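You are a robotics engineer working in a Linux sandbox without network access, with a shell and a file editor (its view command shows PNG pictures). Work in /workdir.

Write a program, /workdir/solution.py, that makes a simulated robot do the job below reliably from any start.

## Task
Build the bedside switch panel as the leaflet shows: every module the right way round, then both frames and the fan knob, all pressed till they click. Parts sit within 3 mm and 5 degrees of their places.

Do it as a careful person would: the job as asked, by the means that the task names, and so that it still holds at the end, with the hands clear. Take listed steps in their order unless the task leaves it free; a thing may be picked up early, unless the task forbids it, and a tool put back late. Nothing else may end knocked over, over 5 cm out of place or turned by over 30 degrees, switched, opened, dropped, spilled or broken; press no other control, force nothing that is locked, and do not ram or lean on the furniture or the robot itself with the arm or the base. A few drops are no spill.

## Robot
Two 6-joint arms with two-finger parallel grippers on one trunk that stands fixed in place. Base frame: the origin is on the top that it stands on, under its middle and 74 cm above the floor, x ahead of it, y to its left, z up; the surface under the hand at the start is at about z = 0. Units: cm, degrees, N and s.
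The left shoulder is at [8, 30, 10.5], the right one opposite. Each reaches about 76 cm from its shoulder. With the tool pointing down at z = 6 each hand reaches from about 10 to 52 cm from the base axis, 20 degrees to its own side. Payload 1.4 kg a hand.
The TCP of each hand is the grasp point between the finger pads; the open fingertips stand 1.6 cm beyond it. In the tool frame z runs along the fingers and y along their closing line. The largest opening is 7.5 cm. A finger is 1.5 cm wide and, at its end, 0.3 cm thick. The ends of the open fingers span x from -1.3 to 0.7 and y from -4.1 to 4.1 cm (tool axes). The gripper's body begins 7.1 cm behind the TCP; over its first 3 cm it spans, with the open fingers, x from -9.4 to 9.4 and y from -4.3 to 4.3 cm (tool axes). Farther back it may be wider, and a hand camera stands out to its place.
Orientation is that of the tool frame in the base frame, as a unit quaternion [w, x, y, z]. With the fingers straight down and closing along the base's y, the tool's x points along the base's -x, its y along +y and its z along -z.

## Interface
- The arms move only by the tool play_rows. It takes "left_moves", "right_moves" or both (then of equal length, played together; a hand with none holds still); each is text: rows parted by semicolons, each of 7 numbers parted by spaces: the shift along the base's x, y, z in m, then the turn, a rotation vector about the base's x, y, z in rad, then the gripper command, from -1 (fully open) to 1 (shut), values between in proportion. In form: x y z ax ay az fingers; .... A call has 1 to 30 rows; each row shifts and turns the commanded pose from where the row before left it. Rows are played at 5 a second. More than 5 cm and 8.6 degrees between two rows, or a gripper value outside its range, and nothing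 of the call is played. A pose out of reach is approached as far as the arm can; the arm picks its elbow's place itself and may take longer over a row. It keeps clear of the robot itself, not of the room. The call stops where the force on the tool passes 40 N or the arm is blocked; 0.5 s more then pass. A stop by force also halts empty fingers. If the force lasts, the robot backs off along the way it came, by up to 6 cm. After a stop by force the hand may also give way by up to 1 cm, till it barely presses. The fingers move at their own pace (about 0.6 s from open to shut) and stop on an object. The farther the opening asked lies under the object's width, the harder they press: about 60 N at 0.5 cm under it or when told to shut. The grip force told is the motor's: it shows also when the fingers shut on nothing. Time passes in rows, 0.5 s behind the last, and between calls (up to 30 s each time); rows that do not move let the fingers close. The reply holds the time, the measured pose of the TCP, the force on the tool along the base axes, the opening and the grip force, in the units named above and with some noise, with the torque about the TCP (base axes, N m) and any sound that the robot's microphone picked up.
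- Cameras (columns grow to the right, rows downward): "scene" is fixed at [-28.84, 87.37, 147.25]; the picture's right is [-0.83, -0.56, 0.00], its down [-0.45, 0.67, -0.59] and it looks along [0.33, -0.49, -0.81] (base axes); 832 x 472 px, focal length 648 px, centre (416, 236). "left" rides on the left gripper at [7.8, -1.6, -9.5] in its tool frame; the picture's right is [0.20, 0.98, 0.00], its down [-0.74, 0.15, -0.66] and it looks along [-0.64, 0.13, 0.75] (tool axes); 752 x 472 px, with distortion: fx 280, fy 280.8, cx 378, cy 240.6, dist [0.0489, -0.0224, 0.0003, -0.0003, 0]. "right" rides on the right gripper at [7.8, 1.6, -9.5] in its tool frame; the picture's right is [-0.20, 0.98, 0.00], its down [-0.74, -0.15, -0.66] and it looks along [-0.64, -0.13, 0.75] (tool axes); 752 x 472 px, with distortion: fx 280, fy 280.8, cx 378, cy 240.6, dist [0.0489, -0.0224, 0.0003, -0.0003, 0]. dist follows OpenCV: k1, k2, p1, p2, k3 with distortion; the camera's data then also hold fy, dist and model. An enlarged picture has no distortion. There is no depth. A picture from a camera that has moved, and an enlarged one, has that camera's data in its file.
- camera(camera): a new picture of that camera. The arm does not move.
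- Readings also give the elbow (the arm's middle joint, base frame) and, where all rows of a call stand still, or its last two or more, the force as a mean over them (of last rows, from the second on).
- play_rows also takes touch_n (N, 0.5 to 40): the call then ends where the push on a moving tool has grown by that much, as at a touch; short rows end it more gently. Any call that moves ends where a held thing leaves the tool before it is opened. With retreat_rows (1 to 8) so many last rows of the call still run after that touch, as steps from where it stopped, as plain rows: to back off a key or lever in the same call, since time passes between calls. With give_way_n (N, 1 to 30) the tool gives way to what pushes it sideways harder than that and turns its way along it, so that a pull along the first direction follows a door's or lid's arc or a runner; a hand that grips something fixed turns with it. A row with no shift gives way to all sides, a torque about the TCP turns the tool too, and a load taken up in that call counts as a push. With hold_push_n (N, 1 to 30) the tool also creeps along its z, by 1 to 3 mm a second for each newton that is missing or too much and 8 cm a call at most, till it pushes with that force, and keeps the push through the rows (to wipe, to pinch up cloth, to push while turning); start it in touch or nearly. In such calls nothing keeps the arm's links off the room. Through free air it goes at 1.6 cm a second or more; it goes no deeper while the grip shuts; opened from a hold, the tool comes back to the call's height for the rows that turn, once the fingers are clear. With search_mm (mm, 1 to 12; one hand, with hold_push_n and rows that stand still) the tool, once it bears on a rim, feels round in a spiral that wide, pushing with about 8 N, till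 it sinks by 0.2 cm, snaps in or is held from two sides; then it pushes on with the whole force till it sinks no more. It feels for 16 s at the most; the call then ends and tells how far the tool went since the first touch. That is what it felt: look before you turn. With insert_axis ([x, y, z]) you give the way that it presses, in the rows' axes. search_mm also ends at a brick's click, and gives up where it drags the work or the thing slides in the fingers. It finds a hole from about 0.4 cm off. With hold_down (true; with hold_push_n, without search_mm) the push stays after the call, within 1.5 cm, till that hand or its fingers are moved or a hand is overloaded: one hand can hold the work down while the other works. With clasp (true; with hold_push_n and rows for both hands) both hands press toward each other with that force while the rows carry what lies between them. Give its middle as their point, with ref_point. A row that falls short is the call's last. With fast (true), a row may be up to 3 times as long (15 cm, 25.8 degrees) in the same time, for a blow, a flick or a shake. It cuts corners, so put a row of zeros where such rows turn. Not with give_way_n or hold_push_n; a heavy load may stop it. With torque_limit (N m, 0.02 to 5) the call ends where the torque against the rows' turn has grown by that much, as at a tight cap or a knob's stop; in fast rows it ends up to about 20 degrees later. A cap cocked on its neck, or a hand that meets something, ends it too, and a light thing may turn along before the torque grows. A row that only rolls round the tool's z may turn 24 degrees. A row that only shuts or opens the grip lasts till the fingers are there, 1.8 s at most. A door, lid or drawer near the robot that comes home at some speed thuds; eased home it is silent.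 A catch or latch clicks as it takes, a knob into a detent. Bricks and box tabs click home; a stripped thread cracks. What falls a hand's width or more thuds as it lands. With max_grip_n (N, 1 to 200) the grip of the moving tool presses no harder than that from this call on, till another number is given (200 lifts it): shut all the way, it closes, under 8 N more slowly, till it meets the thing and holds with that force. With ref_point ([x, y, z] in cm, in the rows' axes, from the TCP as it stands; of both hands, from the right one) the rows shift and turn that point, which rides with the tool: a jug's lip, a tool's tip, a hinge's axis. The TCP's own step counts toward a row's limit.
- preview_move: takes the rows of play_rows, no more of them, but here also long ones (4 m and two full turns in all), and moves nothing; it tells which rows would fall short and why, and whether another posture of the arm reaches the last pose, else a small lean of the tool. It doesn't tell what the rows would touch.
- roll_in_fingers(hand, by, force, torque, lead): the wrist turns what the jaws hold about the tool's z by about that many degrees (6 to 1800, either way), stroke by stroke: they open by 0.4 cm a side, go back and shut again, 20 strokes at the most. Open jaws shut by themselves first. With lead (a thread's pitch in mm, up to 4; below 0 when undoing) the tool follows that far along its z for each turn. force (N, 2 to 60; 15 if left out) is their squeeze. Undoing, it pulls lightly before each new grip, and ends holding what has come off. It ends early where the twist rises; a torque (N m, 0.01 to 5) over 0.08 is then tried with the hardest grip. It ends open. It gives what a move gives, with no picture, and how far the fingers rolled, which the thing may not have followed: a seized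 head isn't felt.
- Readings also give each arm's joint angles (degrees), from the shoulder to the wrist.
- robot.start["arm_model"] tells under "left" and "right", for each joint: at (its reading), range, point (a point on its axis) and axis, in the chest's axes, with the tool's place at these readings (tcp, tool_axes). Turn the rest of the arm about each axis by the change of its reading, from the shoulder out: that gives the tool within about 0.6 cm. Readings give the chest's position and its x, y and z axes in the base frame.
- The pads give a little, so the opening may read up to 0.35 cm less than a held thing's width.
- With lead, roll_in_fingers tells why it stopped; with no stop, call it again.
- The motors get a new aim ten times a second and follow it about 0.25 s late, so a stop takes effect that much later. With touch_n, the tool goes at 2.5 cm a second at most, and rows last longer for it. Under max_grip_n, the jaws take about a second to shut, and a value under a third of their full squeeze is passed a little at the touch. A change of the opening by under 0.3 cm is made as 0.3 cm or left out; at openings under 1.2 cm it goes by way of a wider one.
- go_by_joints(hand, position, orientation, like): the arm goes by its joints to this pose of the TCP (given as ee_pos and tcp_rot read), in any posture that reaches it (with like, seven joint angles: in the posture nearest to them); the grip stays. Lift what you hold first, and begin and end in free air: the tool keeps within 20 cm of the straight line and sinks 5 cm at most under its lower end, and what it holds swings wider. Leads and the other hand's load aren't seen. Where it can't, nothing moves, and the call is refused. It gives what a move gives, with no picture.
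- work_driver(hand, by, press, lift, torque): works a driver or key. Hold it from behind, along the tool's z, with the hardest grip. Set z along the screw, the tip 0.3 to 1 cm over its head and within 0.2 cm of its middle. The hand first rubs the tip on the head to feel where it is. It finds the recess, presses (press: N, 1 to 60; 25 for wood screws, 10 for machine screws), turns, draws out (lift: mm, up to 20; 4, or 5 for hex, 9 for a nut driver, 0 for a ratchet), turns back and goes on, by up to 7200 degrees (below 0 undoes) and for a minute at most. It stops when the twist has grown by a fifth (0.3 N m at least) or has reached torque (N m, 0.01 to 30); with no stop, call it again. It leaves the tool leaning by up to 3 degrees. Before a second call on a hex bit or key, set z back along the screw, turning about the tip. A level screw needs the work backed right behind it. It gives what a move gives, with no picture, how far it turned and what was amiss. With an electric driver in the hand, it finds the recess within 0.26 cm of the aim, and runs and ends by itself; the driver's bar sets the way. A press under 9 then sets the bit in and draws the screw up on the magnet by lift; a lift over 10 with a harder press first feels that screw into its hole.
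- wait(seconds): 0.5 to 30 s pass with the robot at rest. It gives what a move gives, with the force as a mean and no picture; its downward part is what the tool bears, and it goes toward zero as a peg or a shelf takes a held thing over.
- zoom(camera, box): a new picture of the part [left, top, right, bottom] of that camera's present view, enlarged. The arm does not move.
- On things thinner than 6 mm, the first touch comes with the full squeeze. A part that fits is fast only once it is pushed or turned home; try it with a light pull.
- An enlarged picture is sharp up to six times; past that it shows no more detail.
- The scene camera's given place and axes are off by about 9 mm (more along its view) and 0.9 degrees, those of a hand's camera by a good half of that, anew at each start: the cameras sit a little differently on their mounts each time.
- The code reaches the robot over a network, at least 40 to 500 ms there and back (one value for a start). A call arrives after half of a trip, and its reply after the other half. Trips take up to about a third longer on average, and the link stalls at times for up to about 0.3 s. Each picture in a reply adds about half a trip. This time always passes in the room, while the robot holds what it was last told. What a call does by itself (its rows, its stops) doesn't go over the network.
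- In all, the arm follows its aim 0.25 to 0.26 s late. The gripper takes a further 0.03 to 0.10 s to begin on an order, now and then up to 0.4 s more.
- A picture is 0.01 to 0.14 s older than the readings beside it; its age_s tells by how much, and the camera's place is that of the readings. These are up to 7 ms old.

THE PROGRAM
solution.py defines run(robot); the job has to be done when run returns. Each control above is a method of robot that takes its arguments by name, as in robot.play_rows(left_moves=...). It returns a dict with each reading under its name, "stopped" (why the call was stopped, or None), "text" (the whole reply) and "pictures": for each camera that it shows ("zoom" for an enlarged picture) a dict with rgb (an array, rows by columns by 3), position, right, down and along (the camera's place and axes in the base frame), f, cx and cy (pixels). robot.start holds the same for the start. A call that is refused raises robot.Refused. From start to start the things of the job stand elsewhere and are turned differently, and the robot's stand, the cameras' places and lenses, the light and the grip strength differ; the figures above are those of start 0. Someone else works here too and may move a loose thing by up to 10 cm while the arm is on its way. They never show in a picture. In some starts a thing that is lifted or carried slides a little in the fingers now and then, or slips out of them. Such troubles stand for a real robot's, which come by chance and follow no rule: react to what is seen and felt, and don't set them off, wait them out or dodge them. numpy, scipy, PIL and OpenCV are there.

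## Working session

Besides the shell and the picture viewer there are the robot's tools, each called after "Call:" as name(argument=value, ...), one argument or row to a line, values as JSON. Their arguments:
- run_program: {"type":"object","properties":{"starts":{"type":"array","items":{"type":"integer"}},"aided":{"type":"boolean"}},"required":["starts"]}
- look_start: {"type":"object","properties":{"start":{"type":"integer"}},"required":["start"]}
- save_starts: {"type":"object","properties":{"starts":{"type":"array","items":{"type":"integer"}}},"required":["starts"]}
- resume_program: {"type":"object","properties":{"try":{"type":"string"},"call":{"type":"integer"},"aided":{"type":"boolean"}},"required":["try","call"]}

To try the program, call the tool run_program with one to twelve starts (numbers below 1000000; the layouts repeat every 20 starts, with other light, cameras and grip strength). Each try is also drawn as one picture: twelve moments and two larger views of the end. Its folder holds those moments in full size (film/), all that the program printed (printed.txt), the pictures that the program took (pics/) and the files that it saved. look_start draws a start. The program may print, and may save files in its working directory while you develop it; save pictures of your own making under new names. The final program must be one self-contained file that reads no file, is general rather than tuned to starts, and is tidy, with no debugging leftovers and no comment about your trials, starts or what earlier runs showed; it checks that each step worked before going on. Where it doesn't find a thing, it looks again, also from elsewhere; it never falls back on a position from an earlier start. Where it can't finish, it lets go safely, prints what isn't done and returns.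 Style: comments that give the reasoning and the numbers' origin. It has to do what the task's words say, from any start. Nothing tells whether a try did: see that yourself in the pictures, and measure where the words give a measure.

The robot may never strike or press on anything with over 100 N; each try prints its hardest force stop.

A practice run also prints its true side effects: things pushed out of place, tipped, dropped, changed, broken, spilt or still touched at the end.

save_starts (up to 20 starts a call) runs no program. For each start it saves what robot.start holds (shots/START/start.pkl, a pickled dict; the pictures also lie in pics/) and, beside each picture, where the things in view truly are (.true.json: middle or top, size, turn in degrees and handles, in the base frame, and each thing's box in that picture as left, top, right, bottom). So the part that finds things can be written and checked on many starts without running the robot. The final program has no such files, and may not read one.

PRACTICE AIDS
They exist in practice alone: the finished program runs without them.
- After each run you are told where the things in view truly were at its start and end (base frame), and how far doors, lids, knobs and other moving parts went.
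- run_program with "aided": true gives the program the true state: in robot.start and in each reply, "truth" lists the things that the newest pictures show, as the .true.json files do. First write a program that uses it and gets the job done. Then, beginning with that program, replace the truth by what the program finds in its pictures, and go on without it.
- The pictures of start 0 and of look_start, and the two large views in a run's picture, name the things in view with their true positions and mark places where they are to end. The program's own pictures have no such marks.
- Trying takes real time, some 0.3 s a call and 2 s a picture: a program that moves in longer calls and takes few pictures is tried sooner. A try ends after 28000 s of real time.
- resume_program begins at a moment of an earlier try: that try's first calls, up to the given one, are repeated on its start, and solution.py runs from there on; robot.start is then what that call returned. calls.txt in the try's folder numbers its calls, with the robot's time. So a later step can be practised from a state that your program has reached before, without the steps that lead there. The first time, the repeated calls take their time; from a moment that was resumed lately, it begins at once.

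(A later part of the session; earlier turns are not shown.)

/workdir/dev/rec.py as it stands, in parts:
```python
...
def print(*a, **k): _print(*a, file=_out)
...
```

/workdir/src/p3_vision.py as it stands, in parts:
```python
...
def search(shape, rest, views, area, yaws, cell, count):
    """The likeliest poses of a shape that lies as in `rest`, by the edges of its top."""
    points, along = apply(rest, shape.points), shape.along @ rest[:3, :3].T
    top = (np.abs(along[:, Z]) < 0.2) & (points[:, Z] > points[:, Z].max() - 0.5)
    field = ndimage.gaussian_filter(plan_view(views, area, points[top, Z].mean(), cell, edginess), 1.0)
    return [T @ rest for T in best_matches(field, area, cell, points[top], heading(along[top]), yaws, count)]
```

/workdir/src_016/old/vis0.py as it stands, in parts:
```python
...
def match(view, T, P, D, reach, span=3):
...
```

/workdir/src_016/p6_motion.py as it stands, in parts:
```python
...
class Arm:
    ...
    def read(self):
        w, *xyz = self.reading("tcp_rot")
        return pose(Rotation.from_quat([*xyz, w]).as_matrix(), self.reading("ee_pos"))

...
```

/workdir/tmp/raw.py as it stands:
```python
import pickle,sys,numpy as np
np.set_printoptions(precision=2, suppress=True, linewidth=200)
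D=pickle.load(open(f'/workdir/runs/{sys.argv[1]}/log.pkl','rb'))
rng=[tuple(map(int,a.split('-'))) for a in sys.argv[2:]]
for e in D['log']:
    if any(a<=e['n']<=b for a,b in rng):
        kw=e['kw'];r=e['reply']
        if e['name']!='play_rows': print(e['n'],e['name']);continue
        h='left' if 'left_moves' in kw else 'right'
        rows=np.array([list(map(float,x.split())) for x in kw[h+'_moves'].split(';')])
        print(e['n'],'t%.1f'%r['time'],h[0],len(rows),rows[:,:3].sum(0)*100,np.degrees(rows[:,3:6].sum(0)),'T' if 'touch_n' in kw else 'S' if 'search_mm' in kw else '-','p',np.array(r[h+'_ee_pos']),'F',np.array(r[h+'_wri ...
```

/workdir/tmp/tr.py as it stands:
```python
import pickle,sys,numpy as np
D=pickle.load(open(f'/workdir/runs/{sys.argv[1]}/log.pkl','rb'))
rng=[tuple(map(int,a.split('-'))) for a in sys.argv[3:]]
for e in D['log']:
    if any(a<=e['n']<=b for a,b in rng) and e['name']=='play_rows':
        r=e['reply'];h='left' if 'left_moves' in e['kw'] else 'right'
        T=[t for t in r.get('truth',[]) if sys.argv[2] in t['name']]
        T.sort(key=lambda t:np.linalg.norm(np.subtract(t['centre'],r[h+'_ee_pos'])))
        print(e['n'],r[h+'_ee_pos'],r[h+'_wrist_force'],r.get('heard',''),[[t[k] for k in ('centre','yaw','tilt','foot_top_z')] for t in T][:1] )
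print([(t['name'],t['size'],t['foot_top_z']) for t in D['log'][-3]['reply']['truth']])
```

```bash
cd /workdir; cat > tmp/ins.py <<'EOF'
# one line per guide_in
import sys,re
for run in sys.argv[1:]:
    L=open(f'/workdir/runs/{run}/dev.txt').read().split('\n');out=None
    for l in L+['STEP']:
        if l.startswith('STEP'):
            if out: print(run[4:],out)
            out=None
            m=re.match(r'STEP #(\d+) t(\d+) (\w+) \((\w+)\) (\w+) (IN|via) (\S+) (\S+)',l)
            if m and m[6]=='IN': out='#%s %s %s %s'%(m[1],m[3][:3],m[5][0],m[8])
        elif out:
            if re.match(r'  #\d+ panel',l): out+=' |P'+l.split()[2][1:]
            elif l.startswith('SURVEY'): out+=' SURV'
            elif l.startswith('  off'):
                v=[float(x) for x in l[l.index('[')+1:l.index(']')].split()]
                out+=' %.1f'%v[2] if v[2]>1.3 else ' (%.1f)'%v[2]
            elif l.startswith('    #'):
                if 'searc' in l: out+=' S'
                if 'blocked' in l: out+=' BLK'
                if 'heard' in l:
                    F=re.search(r'F \[(.*?)\]',l)[1].split(',')[2];out+=' %s@%.0f'%(l.split('heard: ')[1].split(':')[0][:12].replace(' ',''),float(F))
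EOF
python3 tmp/ins.py 016_start{1,2,3,4,5,6,7} | cut -c1-260
```

```text
start1 #38 reg r 5 |P.93 2.8 3.0 2.8 2.7 snap@21 (0.0)
start1 #59 lam l 5 |P.94 3.5 2.8 2.7 2.2 2.0 S snap@14 (-0.1)
start1 #93 lam r 10 |P.88 3.0 2.7 2.7 2.7 snap@15 (0.1)
start1 #211 pri r 0
start1 #214 pri r 0 |P.95 3.1 2.7 2.5 snap@14 (-0.1)
start1 #246 lam r 0
start1 #248 lam r 0 |P.86 3.0 2.9 2.7 snap@9 (-0.1)
start1 #304 bla r 0 |P.90 2.8 2.9 2.5 snap@12 (-0.1)
start1 #324 ser r 0 |P.86 2.8 2.8 snap@18 (-0.1)
start1 #355 cha l 0
start1 #357 cha l 0 |P.82 3.3 3.0 2.6 snap@14 (-0.1)
start1 #388 lam r 0
start1 #390 lam r 0 |P.89 3.0 2.8 2.7 2.6 snap@14 (-0.2)
start1 #410 soc l 5 |P.82 3.5 2.5 2.6 snap@15 (-0.1)
start1 #430 fra r 5 |P.80 2.4 1.9 (-0.1) (-0.2) |P.82 2.7 2.0 1.4 1.5 (-0.1) (-0.2) |P.83 2.2 2.0 (-0.0) (-0.1) |P.83 2.5 1.7 1.8 (-0.0) (-0.1) |P.83 2.1 1.9 (-0.1) (-0.2)
start1 #581 fra r 5 |P.83 2.0 2.1 (-0.1) (-0.2) |P.82 2.3 1.7 (-0.1) (-0.2) |P.82 2.0 2.0 1.9 (-0.1) (-0.2) |P.80 2.3 2.0 1.8 (-0.1) (-0.1) |P.83 2.3 1.8 1.7 1.8 1.6 S (-0.1) BLK (-0.1)
start1 #733 fra r 5 |P.78 2.3 1.9 (-0.1) (-0.2) |P.84 2.4 1.8 1.7 (-0.1) (-0.2) |P.83 2.6 2.0 (-0.1) (-0.2) |P.82 2.3 2.0 (1.3) S |P.82 2.2 2.0 (-0.0) (-0.1)
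start1 #860 fra r 5 |P.84 2.5 2.0 1.8 (-0.1) (-0.1) |P.83 2.4 1.8 (-0.1) (-0.2) |P.83 2.4 2.1 1.6 1.7 (-0.1) (-0.1) |P.78 2.2 2.1 (0.0) (-0.0) |P.80 2.4 1.8 (-0.1) (-0.1)
start1 #1007 fra r 5 |P.81 2.4 2.0 (-0.1) (-0.1) |P.83 2.6 1.9 1.9 (-0.1) (-0.1) |P.81 2.4 1.7 1.8 (-0.1) (-0.1) |P.83 2.1 2.1 (-0.1) (-0.1) |P.77 2.0 2.2 (0.1) (0.1)
start1 #1154 fra r 5 SURV
start1 #1197 fra l 10 |P.83 2.5 2.0 1.8 (0.9) S |P.81 2.1 2.0 (1.0) S |P.83 2.2 2.0 1.8 (1.0) S |P.83 2.0 1.9 (1.1) S |P.84 2.5 1.7 1.6 (1.0) S
start1 #1277 fra l 10 |P.81 2.7 1.9 (1.1) S |P.81 2.5 1.8 1.8 1.8 (1.0) S |P.81 2.3 1.7 1.8 (1.1) S |P.83 2.2 1.9 1.8 (1.1) S |P.84 2.3 1.8 (1.0) S
start1 #1339 fra r 0 |P.75 3.0 2.1 1.6 S |P.68 2.0 1.9 1.6 S |P.77 2.1 1.9 1.5 S (0.6) S |P.78 2.0 1.9 1.9 1.8 1.7 S |P.76 2.4 2.0 1.4 (1.1) S
start1 #1413 fra l 15 |P.73 3.0 2.8 2.7 2.4 2.4 S |P.75 2.9 2.9 2.5 2.4 2.5 S |P.72 2.4 2.1 2.1 2.1 2.1 S 1.5 pop@1 SURV
start1 #1499 fra r 20 |P.39 SURV |P.34 SURV |P.35 SURV |P.41 SURV |P.36 SURV
start1 #1611 fra r 0 |P.34 SURV |P.32 SURV |P.36 SURV |P.34 SURV |P.35 SURV
start1 #1722 fra r 0 |P.34 SURV |P.38 SURV
start2 #38 reg r 15 |P.92 2.6 3.0 2.6 2.5 snap@19 (0.1)
start2 #58 lam l 15 |P.87 3.2 2.7 2.4 S snap@14 (-0.0)
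start2 #79 lam l -5 |P.88 3.4 2.6 2.6 2.1 S |P.90 3.2 3.2 1.7 S snap@15 (-0.1)
start2 #132 pri r 10
start2 #147 pri r 10 |P.93 3.2 2.6 2.8 snap@13 (-0.0)
start2 #167 lam r 10 |P.89 3.0 2.7 snap@13 (-0.1)
start2 #212 bla l 5 |P.87 3.3 2.5 snap@14 (-0.1)
start2 #231 ser r 10 |P.83 3.4 2.6 snap@11 (0.0)
start2 #262 cha l 0
start2 #264 cha l -10 |P.85 3.1 2.8 snap@13 (-0.1)
start2 #294 lam r 5
start2 #296 lam r 5 |P.85 3.0 3.0 2.5 snap@12 (0.0)
start2 #315 soc l 10 |P.83 3.3 2.5 2.5 2.6 snap@17 (0.0)
start2 #336 fra r 15 |P.79 2.6 1.9 (-0.1) BLK (-0.1) |P.79 2.2 2.0 (-0.1) BLK (-0.1) |P.79 2.0 1.9 (-0.1) BLK (-0.1) |P.78 2.2 2.0 (-0.1) (-0.1) |P.79 1.9 2.2 1.9 (-0.0) BLK (-0.0)
start2 #481 fra r 15 |P.78 2.4 1.8 1.8 (-0.1) (-0.1) |P.79 2.0 2.3 (-0.1) (-0.2) |P.78 2.1 2.0 (-0.0) (-0.1) |P.77 2.1 2.0 2.0 1.4 (-0.1) (-0.1) |P.79 2.2 1.9 (-0.1) BLK (-0.1)
start2 #628 fra r 15 |P.78 2.5 1.7 1.7 (-0.1) (-0.2) |P.78 2.2 2.0 1.9 (-0.1) BLK (-0.1) |P.78 2.3 1.9 1.8 (-0.1) BLK (-0.1) |P.75 1.7 2.2 1.8 2.2 1.4 S (0.7) S |P.77 2.0 1.9 2.0 1.8 (0.1) BLK (0.1)
start2 #768 fra r 15 |P.79 2.2 1.8 2.0 1.8 (-0.1) BLK (-0.1) |P.79 2.0 2.0 2.0 (-0.1) (-0.1) |P.78 2.4 2.1 (-0.1) BLK (-0.1) |P.78 2.0 2.1 (-0.1) BLK (-0.1) |P.79 2.2 2.0 (-0.0) (-0.0)
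start2 #913 fra r 15 |P.76 2.5 1.9 1.7 (-0.1) BLK (-0.1) |P.77 2.1 2.0 (-0.1) (-0.1) |P.80 2.2 2.2 1.8 1.8 (-0.1) BLK (-0.1) |P.78 2.1 2.0 (0.0) 7.5 S |P.78 1.9 1.9 1.9 (0.1) BLK (0.1)
start2 #1063 fra r 15 |P.78 2.1 1.9 2.0 2.0 (-0.1) BLK (-0.1) |P.79 2.4 2.1 1.8 (-0.1) BLK (-0.1) |P.79 2.0 2.0 (-0.2) BLK (-0.2) |P.79 2.1 2.1 1.8 (-0.1) BLK (-0.1) |P.78 2.0 2.1 (-0.1) (-0.2)
start2 #1209 fra r 15 |P.78 2.4 1.9 1.8 (-0.0) BLK (-0.0) |P.79 2.2 2.0 (-0.2) BLK (-0.2) |P.78 2.2 1.9 1.7 1.8 1.4 S |P.75 2.0 1.9 1.6 S |P.77 1.9 2.0 1.9 (-0.1) BLK (-0.1)
start2 #1320 fra r 15 SURV
start2 #1363 fra l 15 |P.79 1.9 1.9 1.9 (1.2) S |P.80 1.8 1.9 (1.0) S |P.80 1.6 2.2 2.1 (0.9) S |P.79 1.6 2.2 (1.2) S |P.79 2.1 1.7 1.3 S
start2 #1430 fra l 15 |P.75 2.4 2.4 2.3 2.3 1.6 S (0.9) S |P.77 2.1 2.1 2.2 1.6 S 1.4 S |P.75 2.2 2.2 2.2 2.2 1.8 S (0.9) S |P.77 2.3 2.1 (1.2) S |P.77 2.3 2.1 (1.2) S
start2 #1510 fra l 15 |P.80 1.9 2.1 (0.8) S |P.79 2.3 2.2 2.1 1.5 (0.9) S |P.79 2.3 2.2 2.2 2.3 1.8 S |P.74 2.4 2.4 2.0 S 1.6 S |P.58 2.4 2.5 2.4 2.3 2.2 S 2.1 S
start2 #1586 fra l 15 |P.77 2.6 2.5 2.4 2.4 2.0 S |P.77 2.7 2.0 2.0 2.0 1.8 S
start3 #38 reg r 0 |P.93 3.3 2.8 snap@16 (-0.0)
start3 #56 lam l -10 SURV
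start3 #77 lam l -10 |P.90 2.9 2.5 2.5 (0.5) S pop@8 |P.72 3.2 3.0 2.4 S |P.74 3.2 3.1 2.8 2.8 S |P.74 3.5 2.9 2.5 2.5 2.7 S |P.86 3.3 3.1 2.4 2.1 S
start3 #153 lam r 10 SURV
start3 #193 lam r 10 |P.74 3.2 2.9 2.9 2.6 2.3 S snap@14 (0.1)
start3 #227 lam r 0
start3 #229 lam r 0 |P.80 3.0 2.9 2.7 2.3 2.2 S snap@14 (-0.1)
start3 #265 pri l -35 |P.80 3.3 2.9 (0.4) BLK (0.4) |P.29 SURV |P.07 SURV |P.02 SURV |P.01 SURV
start3 #393 pri l -5 |P.03 SURV |P.09 SURV |P.10 SURV |P.09 SURV |P.02 SURV
start3 #508 pri l -5 |P.09 SURV |P.09 SURV |P.02 SURV |P.02 SURV |P.17 SURV
start3 #624 pri l -5 |P.01 SURV |P.02 SURV |P.08 SURV |P.09 SURV |P.10 SURV
start3 #739 pri l -5 |P.21 SURV |P.09 SURV |P.03 SURV |P.10 SURV |P.09 SURV
start3 #854 pri l -5 |P.04 SURV |P.08 SURV |P.09 SURV |P.08 SURV |P.01 SURV
start3 #969 pri l -5 |P.03 SURV |P.09 SURV |P.04 SURV |P.10 SURV |P.04 SURV
start3 #1084 pri l -5 |P.18 SURV |P.10 SURV |P.10 SURV |P.03 SURV |P.08 SURV
start3 #1199 pri l -5 |P.10 SURV |P.08 SURV |P.19 SURV |P.04 SURV |P.03 SURV
start3 #1315 pri l -5 |P.04 SURV |P.03 SURV |P.04 SURV |P.08 SURV |P.08 SURV
start3 #1430 pri l -5 |P.08 SURV |P.07 SURV |P.09 SURV |P.09 SURV |P.03 SURV
start3 #1547 pri l -5 |P.03 SURV |P.04 SURV |P.10 SURV |P.10 SURV |P.03 SURV
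start4 #38 reg r 5 |P.94 3.4 2.9 snap@16 (-0.1)
start4 #56 lam l 10 |P.92 3.0 2.3 2.5 2.1 S snap@13 (-0.1)
start4 #89 lam r 10 |P.91 3.1 3.0 2.1 2.5 snap@14 (-0.1)
start4 #108 pri l 15 |P.80 2.9 2.8 2.8 2.4 S snap@13 (-0.1)
start4 #158 lam r 0 |P.87 3.3 2.6 2.3 S snap@12 (-0.1)
start4 #178 bla l 5 |P.90 3.2 2.6 2.5 2.7 snap@14 (-0.1)
start4 #210 ser r 0 |P.88 3.3 2.8 2.1 S snap@16 (-0.2)
start4 #230 cha l 0 |P.84 3.3 2.7 2.6 2.6 snap@20 (0.0)
start4 #274 lam r 0
start4 #277 lam r 0 |P.86 3.3 2.4 2.7 2.1 S snap@16 (-0.1)
start4 #299 soc l 10 |P.83 3.0 2.7 2.4 S |P.82 3.2 2.4 2.3 2.7 S |P.83 2.8 2.7 2.8 2.7 snap@18 (-0.0)
start4 #342 fra r 5 |P.77 2.5 1.6 1.9 1.8 (-0.1) (-0.2) |P.77 2.1 2.3 1.7 1.6 (-0.1) (-0.1) |P.77 2.0 2.2 (0.1) (-0.0) |P.80 2.0 2.1 1.8 (-0.0) (-0.1) |P.80 2.1 2.0 (-0.0) (-0.1)
start4 #495 fra r 5 |P.81 2.2 2.1 (-0.1) (-0.2) |P.76 2.0 2.2 1.6 S |P.81 2.1 2.1 1.9 (0.1) (-0.0) |P.83 2.5 2.3 1.9 1.7 (-0.2) BLK (-0.1) |P.81 2.3 1.9 1.8 (-0.1) (-0.2)
start4 #626 fra r 5 |P.80 1.9 2.2 (-0.2) (-0.3) |P.82 2.5 2.2 1.7 (-0.2) (-0.2) |P.81 1.9 2.2 1.8 (-0.0) (-0.1) |P.82 2.6 2.0 (-0.1) BLK (-0.1) |P.81 2.1 2.1 1.9 (-0.1) (-0.2)
start4 #774 fra r 5 |P.80 2.1 2.1 2.1 (-0.1) (-0.2) |P.81 2.5 2.0 1.9 (-0.1) (-0.2) |P.81 2.2 2.0 1.9 1.9 (-0.1) (-0.2) |P.82 2.1 2.1 1.8 (-0.0) (-0.1) |P.83 2.6 2.1 1.6 (-0.1) (-0.2)
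start4 #925 fra r 5 |P.81 2.2 1.9 (1.2) S |P.79 1.8 2.0 1.9 1.8 1.4 S (0.1) BLK (0.2) |P.83 2.3 2.1 (1.2) S |P.82 2.2 1.8 (0.1) (-0.0) |P.82 2.5 1.8 1.8 1.8 (1.3) S (-0.1) BLK (0.0)
start4 #1041 fra r 5 |P.83 2.2 2.0 1.6 2.0 1.4 S |P.78 1.9 2.1 2.0 1.5 S (0.0) BLK (0.1) |P.81 2.1 2.2 (-0.0) (-0.2) |P.82 2.4 1.9 1.7 (-0.0) (-0.1) |P.81 2.1 2.1 2.0 1.4 (-0.0) (-0.2)
start4 #1177 fra r 5 |P.79 2.5 1.7 1.7 (-0.1) (-0.2) |P.79 2.5 2.0 1.9 1.8 (1.2) S |P.80 1.8 2.2 1.8 (-0.0) (-0.1) |P.81 1.9 2.1 (-0.0) (-0.2) |P.81 2.4 1.8 2.3 1.6 (-0.2) BLK (-0.1)
start4 #1312 fra r 5 |P.81 2.5 1.8 (-0.0) (-0.2) |P.83 2.1 2.2 1.8 1.7 1.3 S |P.81 1.9 2.1 (-0.0) (-0.1) |P.81 2.1 2.1 1.8 2.1 (-0.1) (-0.0) |P.82 2.5 2.1 1.6 1.6 (-0.1) (-0.2)
start4 #1445 fra r 5 |P.82 2.4 1.8 1.8 (-0.1) (-0.2) |P.77 2.5 2.4 1.8 1.6 (-0.0) BLK (0.1) |P.81 2.4 2.1 (-0.1) (-0.2) |P.81 2.3 2.1 1.8 1.9 (-0.1) (-0.2) |P.80 2.3 2.1 (-0.1) BLK (-0.0)
start4 #1596 fra r 5 SURV
start4 #1640 fra l 10 |P.70 2.5 2.5 2.4 S |P.72 2.5 2.3 2.3 2.2 2.3 S |P.75 2.5 2.3 2.3 S |P.78 2.4 2.3 2.2 2.3 S |P.71 2.5 2.3 2.3 2.3 2.3 S
start4 #1706 fra l 15 |P.68 2.4
start5 #38 reg r -15 |P.91 3.4 2.7 snap@21 (-0.0)
start5 #57 lam l 10 |P.94 3.5 2.4 (0.6) S |P.95 3.2 3.1 (0.1) pop@21 (0.0) |P.29 SURV SURV SURV
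start5 #194 lam l 15 SURV
start5 #218 lam l 10 SURV
start5 #238 lam r 15 |P.11 SURV |P.09 SURV |P.08 SURV |P.09 SURV |P.13 SURV
start5 #350 lam r 15 |P.09 SURV |P.08 SURV |P.13 SURV |P.10 SURV |P.07 SURV
start5 #463 lam r 15 |P.08 SURV |P.08 SURV |P.06 SURV |P.13 SURV |P.09 SURV
start5 #574 lam r 15 |P.08 SURV |P.08 SURV |P.08 SURV |P.12 SURV |P.14 SURV
start5 #686 lam r 15 |P.08 SURV |P.08 SURV |P.13 SURV |P.08 SURV |P.11 SURV
start5 #798 lam r 15 |P.08 SURV |P.07 SURV |P.14 SURV |P.14 SURV |P.14 SURV
start5 #910 lam r 15 |P.08 SURV |P.07 SURV |P.07 SURV |P.08 SURV |P.12 SURV
start5 #1021 lam r 15 |P.08 SURV |P.05 SURV |P.08 SURV |P.07 SURV |P.13 SURV
start5 #1132 lam r 15 |P.08 SURV |P.13 SURV |P.09 SURV |P.08 SURV |P.07 SURV
start5 #1243 lam r 15 |P.09 SURV |P.09 SURV |P.15 SURV |P.08 SURV |P.08 SURV
start5 #1354 lam r 15 |P.08 SURV |P.13 SURV |P.15 SURV |P.14 SURV |P.08 SURV
start6 #38 reg r 5 |P.94 3.5 2.5 snap@11 (0.1)
start6 #56 lam l 5 |P.94 2.7 2.9 2.9 2.7 snap@14 (-0.1)
start6 #77 lam l 5 |P.92 3.3 2.7 snap@12 (-0.1)
start6 #95 pri l 10 |P.86 3.0 2.8 2.5 snap@17 (0.0)
start6 #126 lam r 0
start6 #128 lam r 0 |P.87 2.9 2.9 2.2 S snap@13 (0.0)
start6 #148 bla l 0 |P.91 3.5 2.7 2.5 2.5 snap@18 (-0.1)
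start6 #170 ser r 5 |P.88 3.0 3.0 2.7 2.4 2.1 S snap@11 (-0.0)
start6 #205 cha l 0
start6 #207 cha l -5 |P.84 3.0 2.9 2.5 snap@11 (-0.1)
start6 #251 lam r 0
start6 #253 lam r 0 |P.87 3.1 2.9 2.3 S snap@12 (-0.0)
start6 #273 soc l 5 |P.81 3.4 2.8 snap@13 (0.0)
start6 #292 fra r 5 |P.76 2.4 2.0 (-0.1) (-0.2) |P.76 2.7 2.3 (-0.1) (-0.1) |P.77 2.5 1.9 1.8 (-0.2) (-0.2) |P.77 2.4 1.7 (-0.0) (-0.0) |P.77 2.5 1.8 1.8 1.8 (-0.0) (-0.1)
start6 #441 fra r 5 |P.77 2.7 1.9 1.9 (-0.2) (-0.2) |P.79 2.5 1.9 1.9 (-0.1) (-0.2) |P.78 2.3 2.2 1.5 S (-0.2) (-0.3) |P.77 2.5 1.7 (-0.1) (-0.1) |P.80 2.5 1.9 2.0 1.4 (-0.1) (-0.1)
start6 #591 fra r 5 |P.78 2.4 1.8 (0.7) S |P.75 2.4 1.9 1.7 (0.7) S |P.78 2.4 2.1 2.1 2.0 1.9 S |P.75 2.7 2.0 2.0 2.0 (0.5) S |P.75 2.5 2.1 1.8 S
start6 #667 fra r 5 SURV
start6 #712 fra l 5 |P.75 2.3 2.2 2.0 1.9 1.6 S |P.74 1.9 2.2 2.0 2.0 1.9 S |P.78 2.1 2.0 1.9 1.8 (1.0) S |P.79 2.5 1.6 1.9 (1.1) S |P.78 2.3 1.9 (0.9) S
start6 #784 fra l 5 |P.77 2.3 1.6 1.8 1.8 1.4 S |P.77 2.3 1.8 (0.9) S |P.79 2.5 2.0 1.8 (1.0) S |P.77 1.8 1.9 (1.3) S |P.79 2.4 1.9 (1.0) S
start6 #849 fra l 10 |P.78 2.2 1.9 1.7 (1.0) S |P.79 2.2 1.9 1.7 (1.0) S |P.80 2.8 2.1 1.6 1.6 1.3 S |P.81 2.2 2.1 (1.2) S |P.82 2.6 2.2 1.8 (1.0) S
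start6 #920 fra l 10 |P.78 2.5 1.9 (1.0) S |P.78 2.1 1.8 (0.9) S |P.80 2.1 2.0 1.9 (1.0) S |P.82 2.0 1.9 1.9 1.8 (1.1) S |P.81 2.7 1.9 (1.0) S
start6 #998 fra l 10 |P.76 2.8 2.0 1.8 1.4 S |P.76 2.4 2.3 (1.2) S |P.77 2.6 2.0 1.9 1.6 (1.3) S |P.79 2.3 1.7 1.4 S |P.80 2.4 1.9 1.7 1.5 (1.1) S
start6 #1062 fra l 10 |P.79 2.4 2.0 (0.9) S |P.80 2.1 1.9 (0.9) S |P.78 1.8 2.2 1.8 (1.1) S |P.81 2.5 2.0 1.8 1.8 (1.0) S |P.82 2.2 2.0 1.9 1.7 (1.1) S
start6 #1133 fra l 10 |P.78 2.5 2.2 1.6 (0.8) S |P.80 2.6 2.3 1.9 1.5 (0.9) S |P.80 2.6 2.1 (0.9) S |P.82 2.1 1.8 1.8 1.7 (1.2) S |P.81 2.5 2.2 (0.9) S
start6 #1209 fra l 10 |P.79 2.1 2.0 (1.1) S |P.80 2.6 2.1 1.7 1.6 (1.0) S |P.79 2.6 1.7 1.6 1.6 (0.9)
start7 #38 reg r 5 |P.88 3.4 2.9 snap@17 (0.0)
start7 #66 lam r 10 |P.85 2.9 2.8 2.8 2.1 S snap@14 (-0.0)
start7 #97 lam r 10 |P.84 2.8 2.9 snap@11 (0.0)
start7 #127 pri r 5 |P.95 3.3 2.9 2.9 2.6 (0.2) (0.1) pop@-9 SURV
start7 #196 pri r 0 |P.10 SURV |P.09 SURV |P.10 SURV |P.10 SURV |P.10 SURV
start7 #308 pri r 5 |P.10 SURV |P.08 SURV |P.09 SURV |P.09 SURV |P.11 SURV
start7 #419 pri r 5 |P.09 SURV |P.08 SURV |P.09 SURV |P.09 SURV |P.07 SURV
start7 #530 pri r 5 |P.10 SURV |P.08 SURV |P.09 SURV |P.08 SURV |P.08 SURV
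start7 #641 pri r 5 |P.11 SURV |P.09 SURV |P.08 SURV |P.08 SURV |P.08 SURV
start7 #752 pri r 5 |P.09 SURV |P.08 SURV |P.09 SURV |P.11 SURV |P.07 SURV
start7 #863 pri r 5 |P.11 SURV |P.09 SURV |P.08 SURV |P.10 SURV |P.09 SURV
start7 #974 pri r 5 |P.11 SURV |P.11 SURV |P.09 SURV |P.08 SURV |P.09 SURV
start7 #1085 pri r 5 |P.10 SURV |P.07 SURV |P.08 SURV |P.10 SURV |P.07 SURV
start7 #1196 pri r 5 |P.11 SURV |P.09 SURV |P.07 SURV |P.07 SURV |P.09 SURV
start7 #1308 pri r 5 |P.09 SURV |P.08 SURV |P.07 SURV |P.08 SURV |P.09 SURV
start7 #1419 pri r 5 |P.10 SURV |P.08 SURV |P.10 SURV |P.09 SURV |P.08 SURV
```

```bash
cd /workdir; python3 tmp/raw.py 016_start6 300-326 | cut -c1-200; python3 tmp/tr.py 016_start6 'frame' 300-326 | cut -c1-150; grep -n "frame" -A22 runs/013_start0/printed.txt | grep -v "^.*SURVEY" | tail -75 | cut -c1-170
```

```text
300 t548.8 r 7 [-11.5   24.32   3.06] [-1.61 -0.91 -5.83] - p [32.05 -1.97 10.95] F [-0.5 -1.3 -0.3] M [ 0.03 -0.02  0.02] 5.68  
301 zoom
302 t550.8 r 1 [ 0.14  0.16 -2.25] [-0.25  0.47  0.36] - p [32.12 -1.8   8.65] F [1.1 0.1 0.7] M [ 0.01  0.01 -0.01] 5.68  
303 t551.9 r 1 [ 0.07 -0.01 -0.35] [ 0.04 -0.04  0.5 ] - p [32.16 -1.77  8.35] F [0.3 0.4 0.3] M [-0.03  0.04  0.  ] 5.68  
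304 t553.4 r 3 [ 0.03 -0.04 -1.75] [0.13 0.05 0.09] - p [32.21 -1.84  6.68] F [-0.6 -0.1  0.3] M [-0.02  0.   -0.03] 5.68  
305 t554.4 r 1 [ 0.   0.  -0.5] [0. 0. 0.] - p [32.19 -1.83  6.3 ] F [ 0.1 -0.1  1. ] M [0.07 0.07 0.  ] 5.68  
306 t555.9 r 3 [-0.5  -0.23 -1.7 ] [-1.54  2.27  0.06] - p [32.04 -1.71  6.15] F [1.2 1.9 9.3] M [ 0.    0.22 -0.02] 5.68  
307 t557.2 r 2 [-0.28 -0.15 -1.09] [-0.77  1.13  0.02] - p [32.04 -1.74  6.1 ] F [-0.6 -1.2 10.7] M [0.13 0.22 0.12] 5.68  
308 t558.5 r 2 [-0.3  -0.17 -0.97] [-0.77  1.13  0.01] - p [32.07 -1.78  6.03] F [-1.8 -2.2 14.3] M [ 0.1  -0.32 -0.06] 5.68  
309 t559.9 r 2 [-0.32 -0.19 -0.98] [-0.77  1.13  0.  ] - p [32.09 -1.79  5.99] F [-0.9  0.8 21.3] M [ 0.11 -0.17 -0.01] 5.68  
310 t561.3 r 2 [-0.33 -0.21 -0.94] [-0.77  1.13 -0.01] - p [31.94 -1.78  5.87] F [-0.6  0.  24.2] M [ 0.11 -0.26  0.  ] 5.68  
311 t562.6 r 2 [-0.36 -0.24 -1.  ] [-0.78  1.13 -0.02] - p [31.86 -1.81  5.76] F [ 1.8  1.  28.2] M [0.05 0.1  0.07] 5.68  
312 t563.9 r 2 [-0.38 -0.27 -0.98] [-0.78  1.13 -0.02] - p [31.91 -1.94  5.35] F [-0.3  0.1 33.8] M [ 0.09 -0.04 -0.07] 5.68  
313 t567.4 r 13 [2.47 1.46 6.89] [ 6.18 -9.06 -0.03] - p [32.19 -1.82  6.15] F [-0.8  0.6  3.5] M [ 0.05 -0.11  0.01] 5.68  
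314 t569.0 r 3 [0.  0.  0.2] [ 0. -0.  0.] - p [32.14 -1.86  5.7 ] F [-1.  -0.4  0.2] M [0.02 0.   0.01] 6.38  
315 t570.5 r 2 [0. 0. 0.] [0. 0. 0.] - p [32.15 -1.82  5.71] F [-1.1 -1.8  0.3] M [ 0.07 -0.04 -0.03] 5.69  
316 t571.6 r 1 [ 0.    0.01 -0.05] [-0.53 -0.06  0.02] - p [32.16 -1.82  5.71] F [-1.  -0.8  0.6] M [ 0.06 -0.04 -0.02] 5.69  
317 t573.4 r 4 [-0.5  -0.22 -1.84] [-1.46  2.23  0.06] - p [32.15 -1.81  5.64] F [-1.9 -1.2  8. ] M [ 0.18 -0.27 -0.02] 5.69  
318 t574.7 r 2 [-0.28 -0.14 -1.01] [-0.73  1.11  0.02] - p [32.1  -1.78  5.6 ] F [-1.5 -1.6 12.6] M [ 0.15 -0.36  0.03] 5.69  
319 t576.0 r 2 [-0.3  -0.16 -0.96] [-0.73  1.11  0.01] - p [32.06 -1.74  5.55] F [-1.3  0.2 17.7] M [ 0.25 -0.5   0.02] 5.69  
320 t577.3 r 2 [-0.32 -0.18 -0.96] [-0.73  1.11 -0.  ] - p [32.06 -1.76  5.5 ] F [-2.6 -1.9 18.7] M [ 0.28 -0.55 -0.03] 5.69  
321 t578.6 r 2 [-0.33 -0.21 -0.95] [-0.73  1.11 -0.01] - p [32.01 -1.79  5.43] F [-0.5 -0.3 24.2] M [ 0.17 -0.08  0.03] 5.69  
322 t580.0 r 2 [-0.35 -0.23 -0.95] [-0.73  1.11 -0.02] - p [31.79 -1.83  4.92] F [ 0.3 -2.  26.9] M [0.29 0.09 0.25] 5.69  
323 t581.6 r 3 [-0.43 -0.33 -1.37] [-0.74  1.1  -0.02] - p [31.9  -1.94  4.87] F [-1.2 -0.8 32.5] M [ 0.14 -0.08 -0.02] 5.69  
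324 t585.3 r 14 [2.51 1.48 7.24] [ 5.87 -8.88 -0.03] - p [32.17 -1.79  5.68] F [-0.7 -1.1  3.3] M [-0.03  0.09 -0.03] 5.69  
325 t586.7 r 2 [-0.   -0.    4.48] [ 0. -0.  0.] - p [32.37 -1.69  9.2 ] F [-1.7 -2.  -1.8] M [ 0.02 -0.01  0.01] 5.69  
326 t587.9 r 1 [-0.2  -0.1   0.96] [ 0.38 -0.43 -0.02] - p [32.28 -1.94  9.62] F [ 2.6  2.7 -0.1] M [-0.07 -0.01 -0.01] 5.69  
300 [32.05, -1.97, 10.95] [-0.5, -1.3, -0.3]  [[[31.9, -1.6, 9.2], -97.0, 1, [8.7, 9.8]]]
302 [32.12, -1.8, 8.65] [1.1, 0.1, 0.7]  [[[32.0, -1.5, 7.0], -97.0, 1, [6.3, 7.6]]]
303 [32.16, -1.77, 8.35] [0.3, 0.4, 0.3]  [[[32.1, -1.5, 6.6], -97.0, 1, [6.0, 7.3]]]
304 [32.21, -1.84, 6.68] [-0.6, -0.1, 0.3]  [[[32.1, -1.5, 5.0], -97.0, 1, [4.4, 5.6]]]
305 [32.19, -1.83, 6.3] [0.1, -0.1, 1.0]  [[[32.1, -1.5, 4.6], -97.0, 1, [4.0, 5.1]]]
306 [32.04, -1.71, 6.15] [1.2, 1.9, 9.3]  [[[32.1, -1.5, 4.5], -97.0, 0, [4.0, 5.0]]]
307 [32.04, -1.74, 6.1] [-0.6, -1.2, 10.7]  [[[32.1, -1.5, 4.5], -97.0, 0, [4.0, 5.0]]]
308 [32.07, -1.78, 6.03] [-1.8, -2.2, 14.3]  [[[32.1, -1.5, 4.5], -97.0, 0, [4.0, 5.0]]]
309 [32.09, -1.79, 5.99] [-0.9, 0.8, 21.3]  [[[32.1, -1.5, 4.5], -97.0, 0, [4.0, 5.0]]]
310 [31.94, -1.78, 5.87] [-0.6, 0.0, 24.2]  [[[32.1, -1.5, 4.5], -97.0, 0, [4.0, 5.0]]]
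311 [31.86, -1.81, 5.76] [1.8, 1.0, 28.2]  [[[32.1, -1.5, 4.5], -97.0, 0, [4.0, 5.0]]]
312 [31.91, -1.94, 5.35] [-0.3, 0.1, 33.8]  [[[32.1, -1.5, 4.5], -97.0, 0, [4.0, 5.0]]]
313 [32.19, -1.82, 6.15] [-0.8, 0.6, 3.5]  [[[32.1, -1.5, 4.5], -97.0, 0, [4.0, 5.0]]]
314 [32.14, -1.86, 5.7] [-1.0, -0.4, 0.2]  [[[32.1, -1.5, 4.5], -97.0, 0, [4.0, 5.0]]]
315 [32.15, -1.82, 5.71] [-1.1, -1.8, 0.3]  [[[32.1, -1.5, 4.5], -97.0, 0, [4.0, 5.0]]]
316 [32.16, -1.82, 5.71] [-1.0, -0.8, 0.6]  [[[32.1, -1.5, 4.5], -97.0, 0, [4.0, 5.0]]]
317 [32.15, -1.81, 5.64] [-1.9, -1.2, 8.0]  [[[32.1, -1.5, 4.5], -97.0, 0, [4.0, 5.0]]]
318 [32.1, -1.78, 5.6] [-1.5, -1.6, 12.6]  [[[32.1, -1.5, 4.5], -97.0, 0, [4.0, 5.1]]]
319 [32.06, -1.74, 5.55] [-1.3, 0.2, 17.7]  [[[32.1, -1.5, 4.5], -97.0, 0, [4.0, 5.0]]]
320 [32.06, -1.76, 5.5] [-2.6, -1.9, 18.7]  [[[32.1, -1.5, 4.5], -97.0, 0, [4.0, 5.0]]]
321 [32.01, -1.79, 5.43] [-0.5, -0.3, 24.2]  [[[32.1, -1.5, 4.5], -97.0, 0, [4.0, 5.0]]]
322 [31.79, -1.83, 4.92] [0.3, -2.0, 26.9]  [[[32.1, -1.5, 4.5], -97.0, 0, [4.0, 5.0]]]
323 [31.9, -1.94, 4.87] [-1.2, -0.8, 32.5]  [[[32.1, -1.5, 4.5], -97.0, 0, [4.0, 5.0]]]
324 [32.17, -1.79, 5.68] [-0.7, -1.1, 3.3]  [[[32.1, -1.5, 4.5], -97.0, 0, [4.0, 5.0]]]
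325 [32.37, -1.69, 9.2] [-1.7, -2.0, -1.8]  [[[32.3, -1.3, 8.0], -97.0, 0, [7.4, 8.5]]]
326 [32.28, -1.94, 9.62] [2.6, 2.7, -0.1]  [[[32.2, -1.6, 8.4], -97.0, 1, [7.8, 8.9]]]
[('switch panel', [20.0, 19.0, 4.2], [0.0, 4.2]), ('lamp switch', [2.2, 4.5, 3.3], [2.0, 5.3]), ('lamp switch', [2.2, 4.5, 3.3], [2.0, 5.3]), ('fan re
200:STEP #495 t907 frame (frame) left IN 5 5 w5.8 sure [44.94 28.59  1.88] [37.14  4.48  4.97] c0.9
201-  again 0.87 186 [-0.    0.28  0.09  0.2   0.63 -0.38]
202-  hand 0.86 183 [ 0.07  0.08 -0.09  0.43 -0.29  0.31]
203-  panel 0.79 318 [-0.02  0.07  0.12  0.03 -0.1   0.12] [np.float64(0.65), np.float64(0.54)]
204-  off [ 0.08 -0.05  2.2   0.18  0.08  0.21] 
205-  off [ 0.02 -0.06  1.91 -0.17 -0.09 -0.18] 
206-  off [ 0.17  0.02  1.19 -0.4   0.31  0.07] 
207-    #510 t927 left_=5 hold_=10 searc=4 p [37.34, 4.24, 7.16] F [0.1, -0.6, -0.5] w 5.67 59.9 row 5 (left): it sank and bears again, or is held from two s ince the fir
208-  off [ 0.01 -0.08  0.33 -0.56  0.8   0.16] 
209-    #515 t932 left_=1 p [37.29, 3.96, 6.25] F [3.8, -1.8, 13.7] w 5.67 59.9  heard: snap
210-  off [-0.09  0.04 -0.1  -0.16  1.05  0.06] snap
211:STEP #517 t935 frame (frame) right IN 5 5 w5.8 sure [ 43.84 -20.64   1.94] [28.64  5.04  4.97] c1.1
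212-  again 0.78 173 [ 0.03  0.23 -0.01  0.1  -0.75  0.11]
213-  hand 0.84 166 [ 0.01 -0.11  0.1  -0.02  0.05 -0.14]
214-  panel 0.74 408 [-0.1   0.39  0.22 -0.56  0.08  0.11] [np.float64(0.63), np.float64(0.65)]
215-  off [-0.21 -0.04  1.6   0.19  0.55 -0.23] 
216-  off [-0.   -0.15  1.83 -0.07  0.15  0.08] 
217-  off [ 0.02 -0.04  1.86 -0.15  0.07  0.08] 
218-  off [ 0.04  0.05  0.08 -0.16 -0.42  0.24] 
219-    #535 t958 right=1 p [28.62, 4.35, 5.84] F [2.7, 3.5, 10.9] w 5.7 60.0  heard: snap
220-    #536 t960 right=3 p [28.68, 4.29, 6.13] F [-1.5, -2.5, -1.1] w 5.7 60.1  heard: pop
221-  off [-0.05 -0.04  0.15 -0.24 -0.83 -0.  ] snappop
222-  hand 0.85 168 [ 0.05  0.07 -0.02  0.01  0.18  0.14]
223-  panel 0.71 407 [-0.05 -0.16  0.26 -0.6   0.04  0.18] [np.float64(0.63), np.float64(0.63)]
224-  off [ 0.03  0.02  2.07 -0.02  0.2   0.05] 
225-  off [ 0.26  0.1   1.16 -0.52 -0.61  0.19] 
226-    #544 t984 right=5 hold_=10 searc=4 p [28.64, 4.31, 5.93] F [-0.3, 1.0, 8.5] w 5.7 59.7  ince the first touch: [0.03, -0.05, -0.02]
227-  hand 0.85 167 [-0.06 -0.02  0.02  0.08 -0.05  0.  ]
228-  panel 0.73 398 [ 0.    0.01  0.24 -0.6   0.09  0.02] [np.float64(0.65), np.float64(0.64)]
229-  off [0.05 0.07 2.04 0.14 0.12 0.04] 
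230-  off [ 0.02 -0.    1.82  0.15  0.12 -0.12] 
231-  off [ 0.07  0.01  0.03 -0.26 -0.12  0.02] 
232-  off [ 0.09  0.11  0.64 -0.68 -0.69  0.16] 
233-  hand 0.87 167 [ 0.1   0.01  0.01 -0.09  0.16  0.01]
--
249:STEP #606 t1046 frame (frame) left IN -1 0 w5.8 sure [28.95  5.18  4.88] [28.89  5.15  4.97] c0.8
250-  again 0.85 146 [-0.32  0.37 -0.16  0.2   0.47 -0.33]
251-  hand 0.88 178 [ 0.18  0.1   0.24 -0.09  0.92  0.31]
252-  panel 0.84 437 [ 0.11 -0.19  0.17 -0.29 -0.21 -0.23] [np.float64(0.7), np.float64(0.67)]
253-  off [ 0.04  0.    2.01 -0.02 -0.06  0.23] 
254-  off [-0.02  0.06  0.05  0.31  0.11 -0.08] 
255-  off [ 0.14  0.06  0.09 -0.26  0.02 -0.09] 
256-  hand 0.88 178 [-0.07  0.05 -0.05 -0.01  0.14 -0.14]
257-  panel 0.85 433 [ 0.11 -0.13  0.16 -0.25 -0.12 -0.24] [np.float64(0.72), np.float64(0.67)]
258-  off [ 0.05  0.05  2.14 -0.4   0.07  0.15] 
259-  off [ 0.05  0.03  1.67  0.41 -0.24  0.33] 
260-  off [ 0.01 -0.02  0.03  0.01  0.   -0.  ] 
261-  off [-0.05  0.01  0.04 -0.48  0.15 -0.09] 
262-  hand 0.88 178 [ 0.06 -0.01  0.01 -0.    0.17  0.  ]
263-  panel 0.84 432 [-0.01  0.05  0.18 -0.24 -0.25  0.05] [np.float64(0.71), np.float64(0.67)]
264-  off [ 0.02 -0.01  2.08  0.51 -0.27 -0.04] 
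265-  off [ 0.02  0.04 -0.   -0.07 -0.04  0.27] 
266-  off [ 0.13  0.04 -0.1  -0.07  0.12  0.28] 
267-  hand 0.88 178 [ 0.02 -0.02  0.01 -0.05  0.24  0.09]
268-  panel 0.84 433 [ 0.   -0.01  0.15 -0.17 -0.17 -0.09] [np.float64(0.71), np.float64(0.64)]
269-  off [-0.01  0.04  2.22  0.04 -0.13 -0.12] 
270-  off [-0.    0.03  0.07  0.04  0.04 -0.12] 
271-  off [ 0.05  0.09  0.07 -0.29  0.19 -0.2 ] 
--
291:All modules, both frames and the knob clicked in.
```

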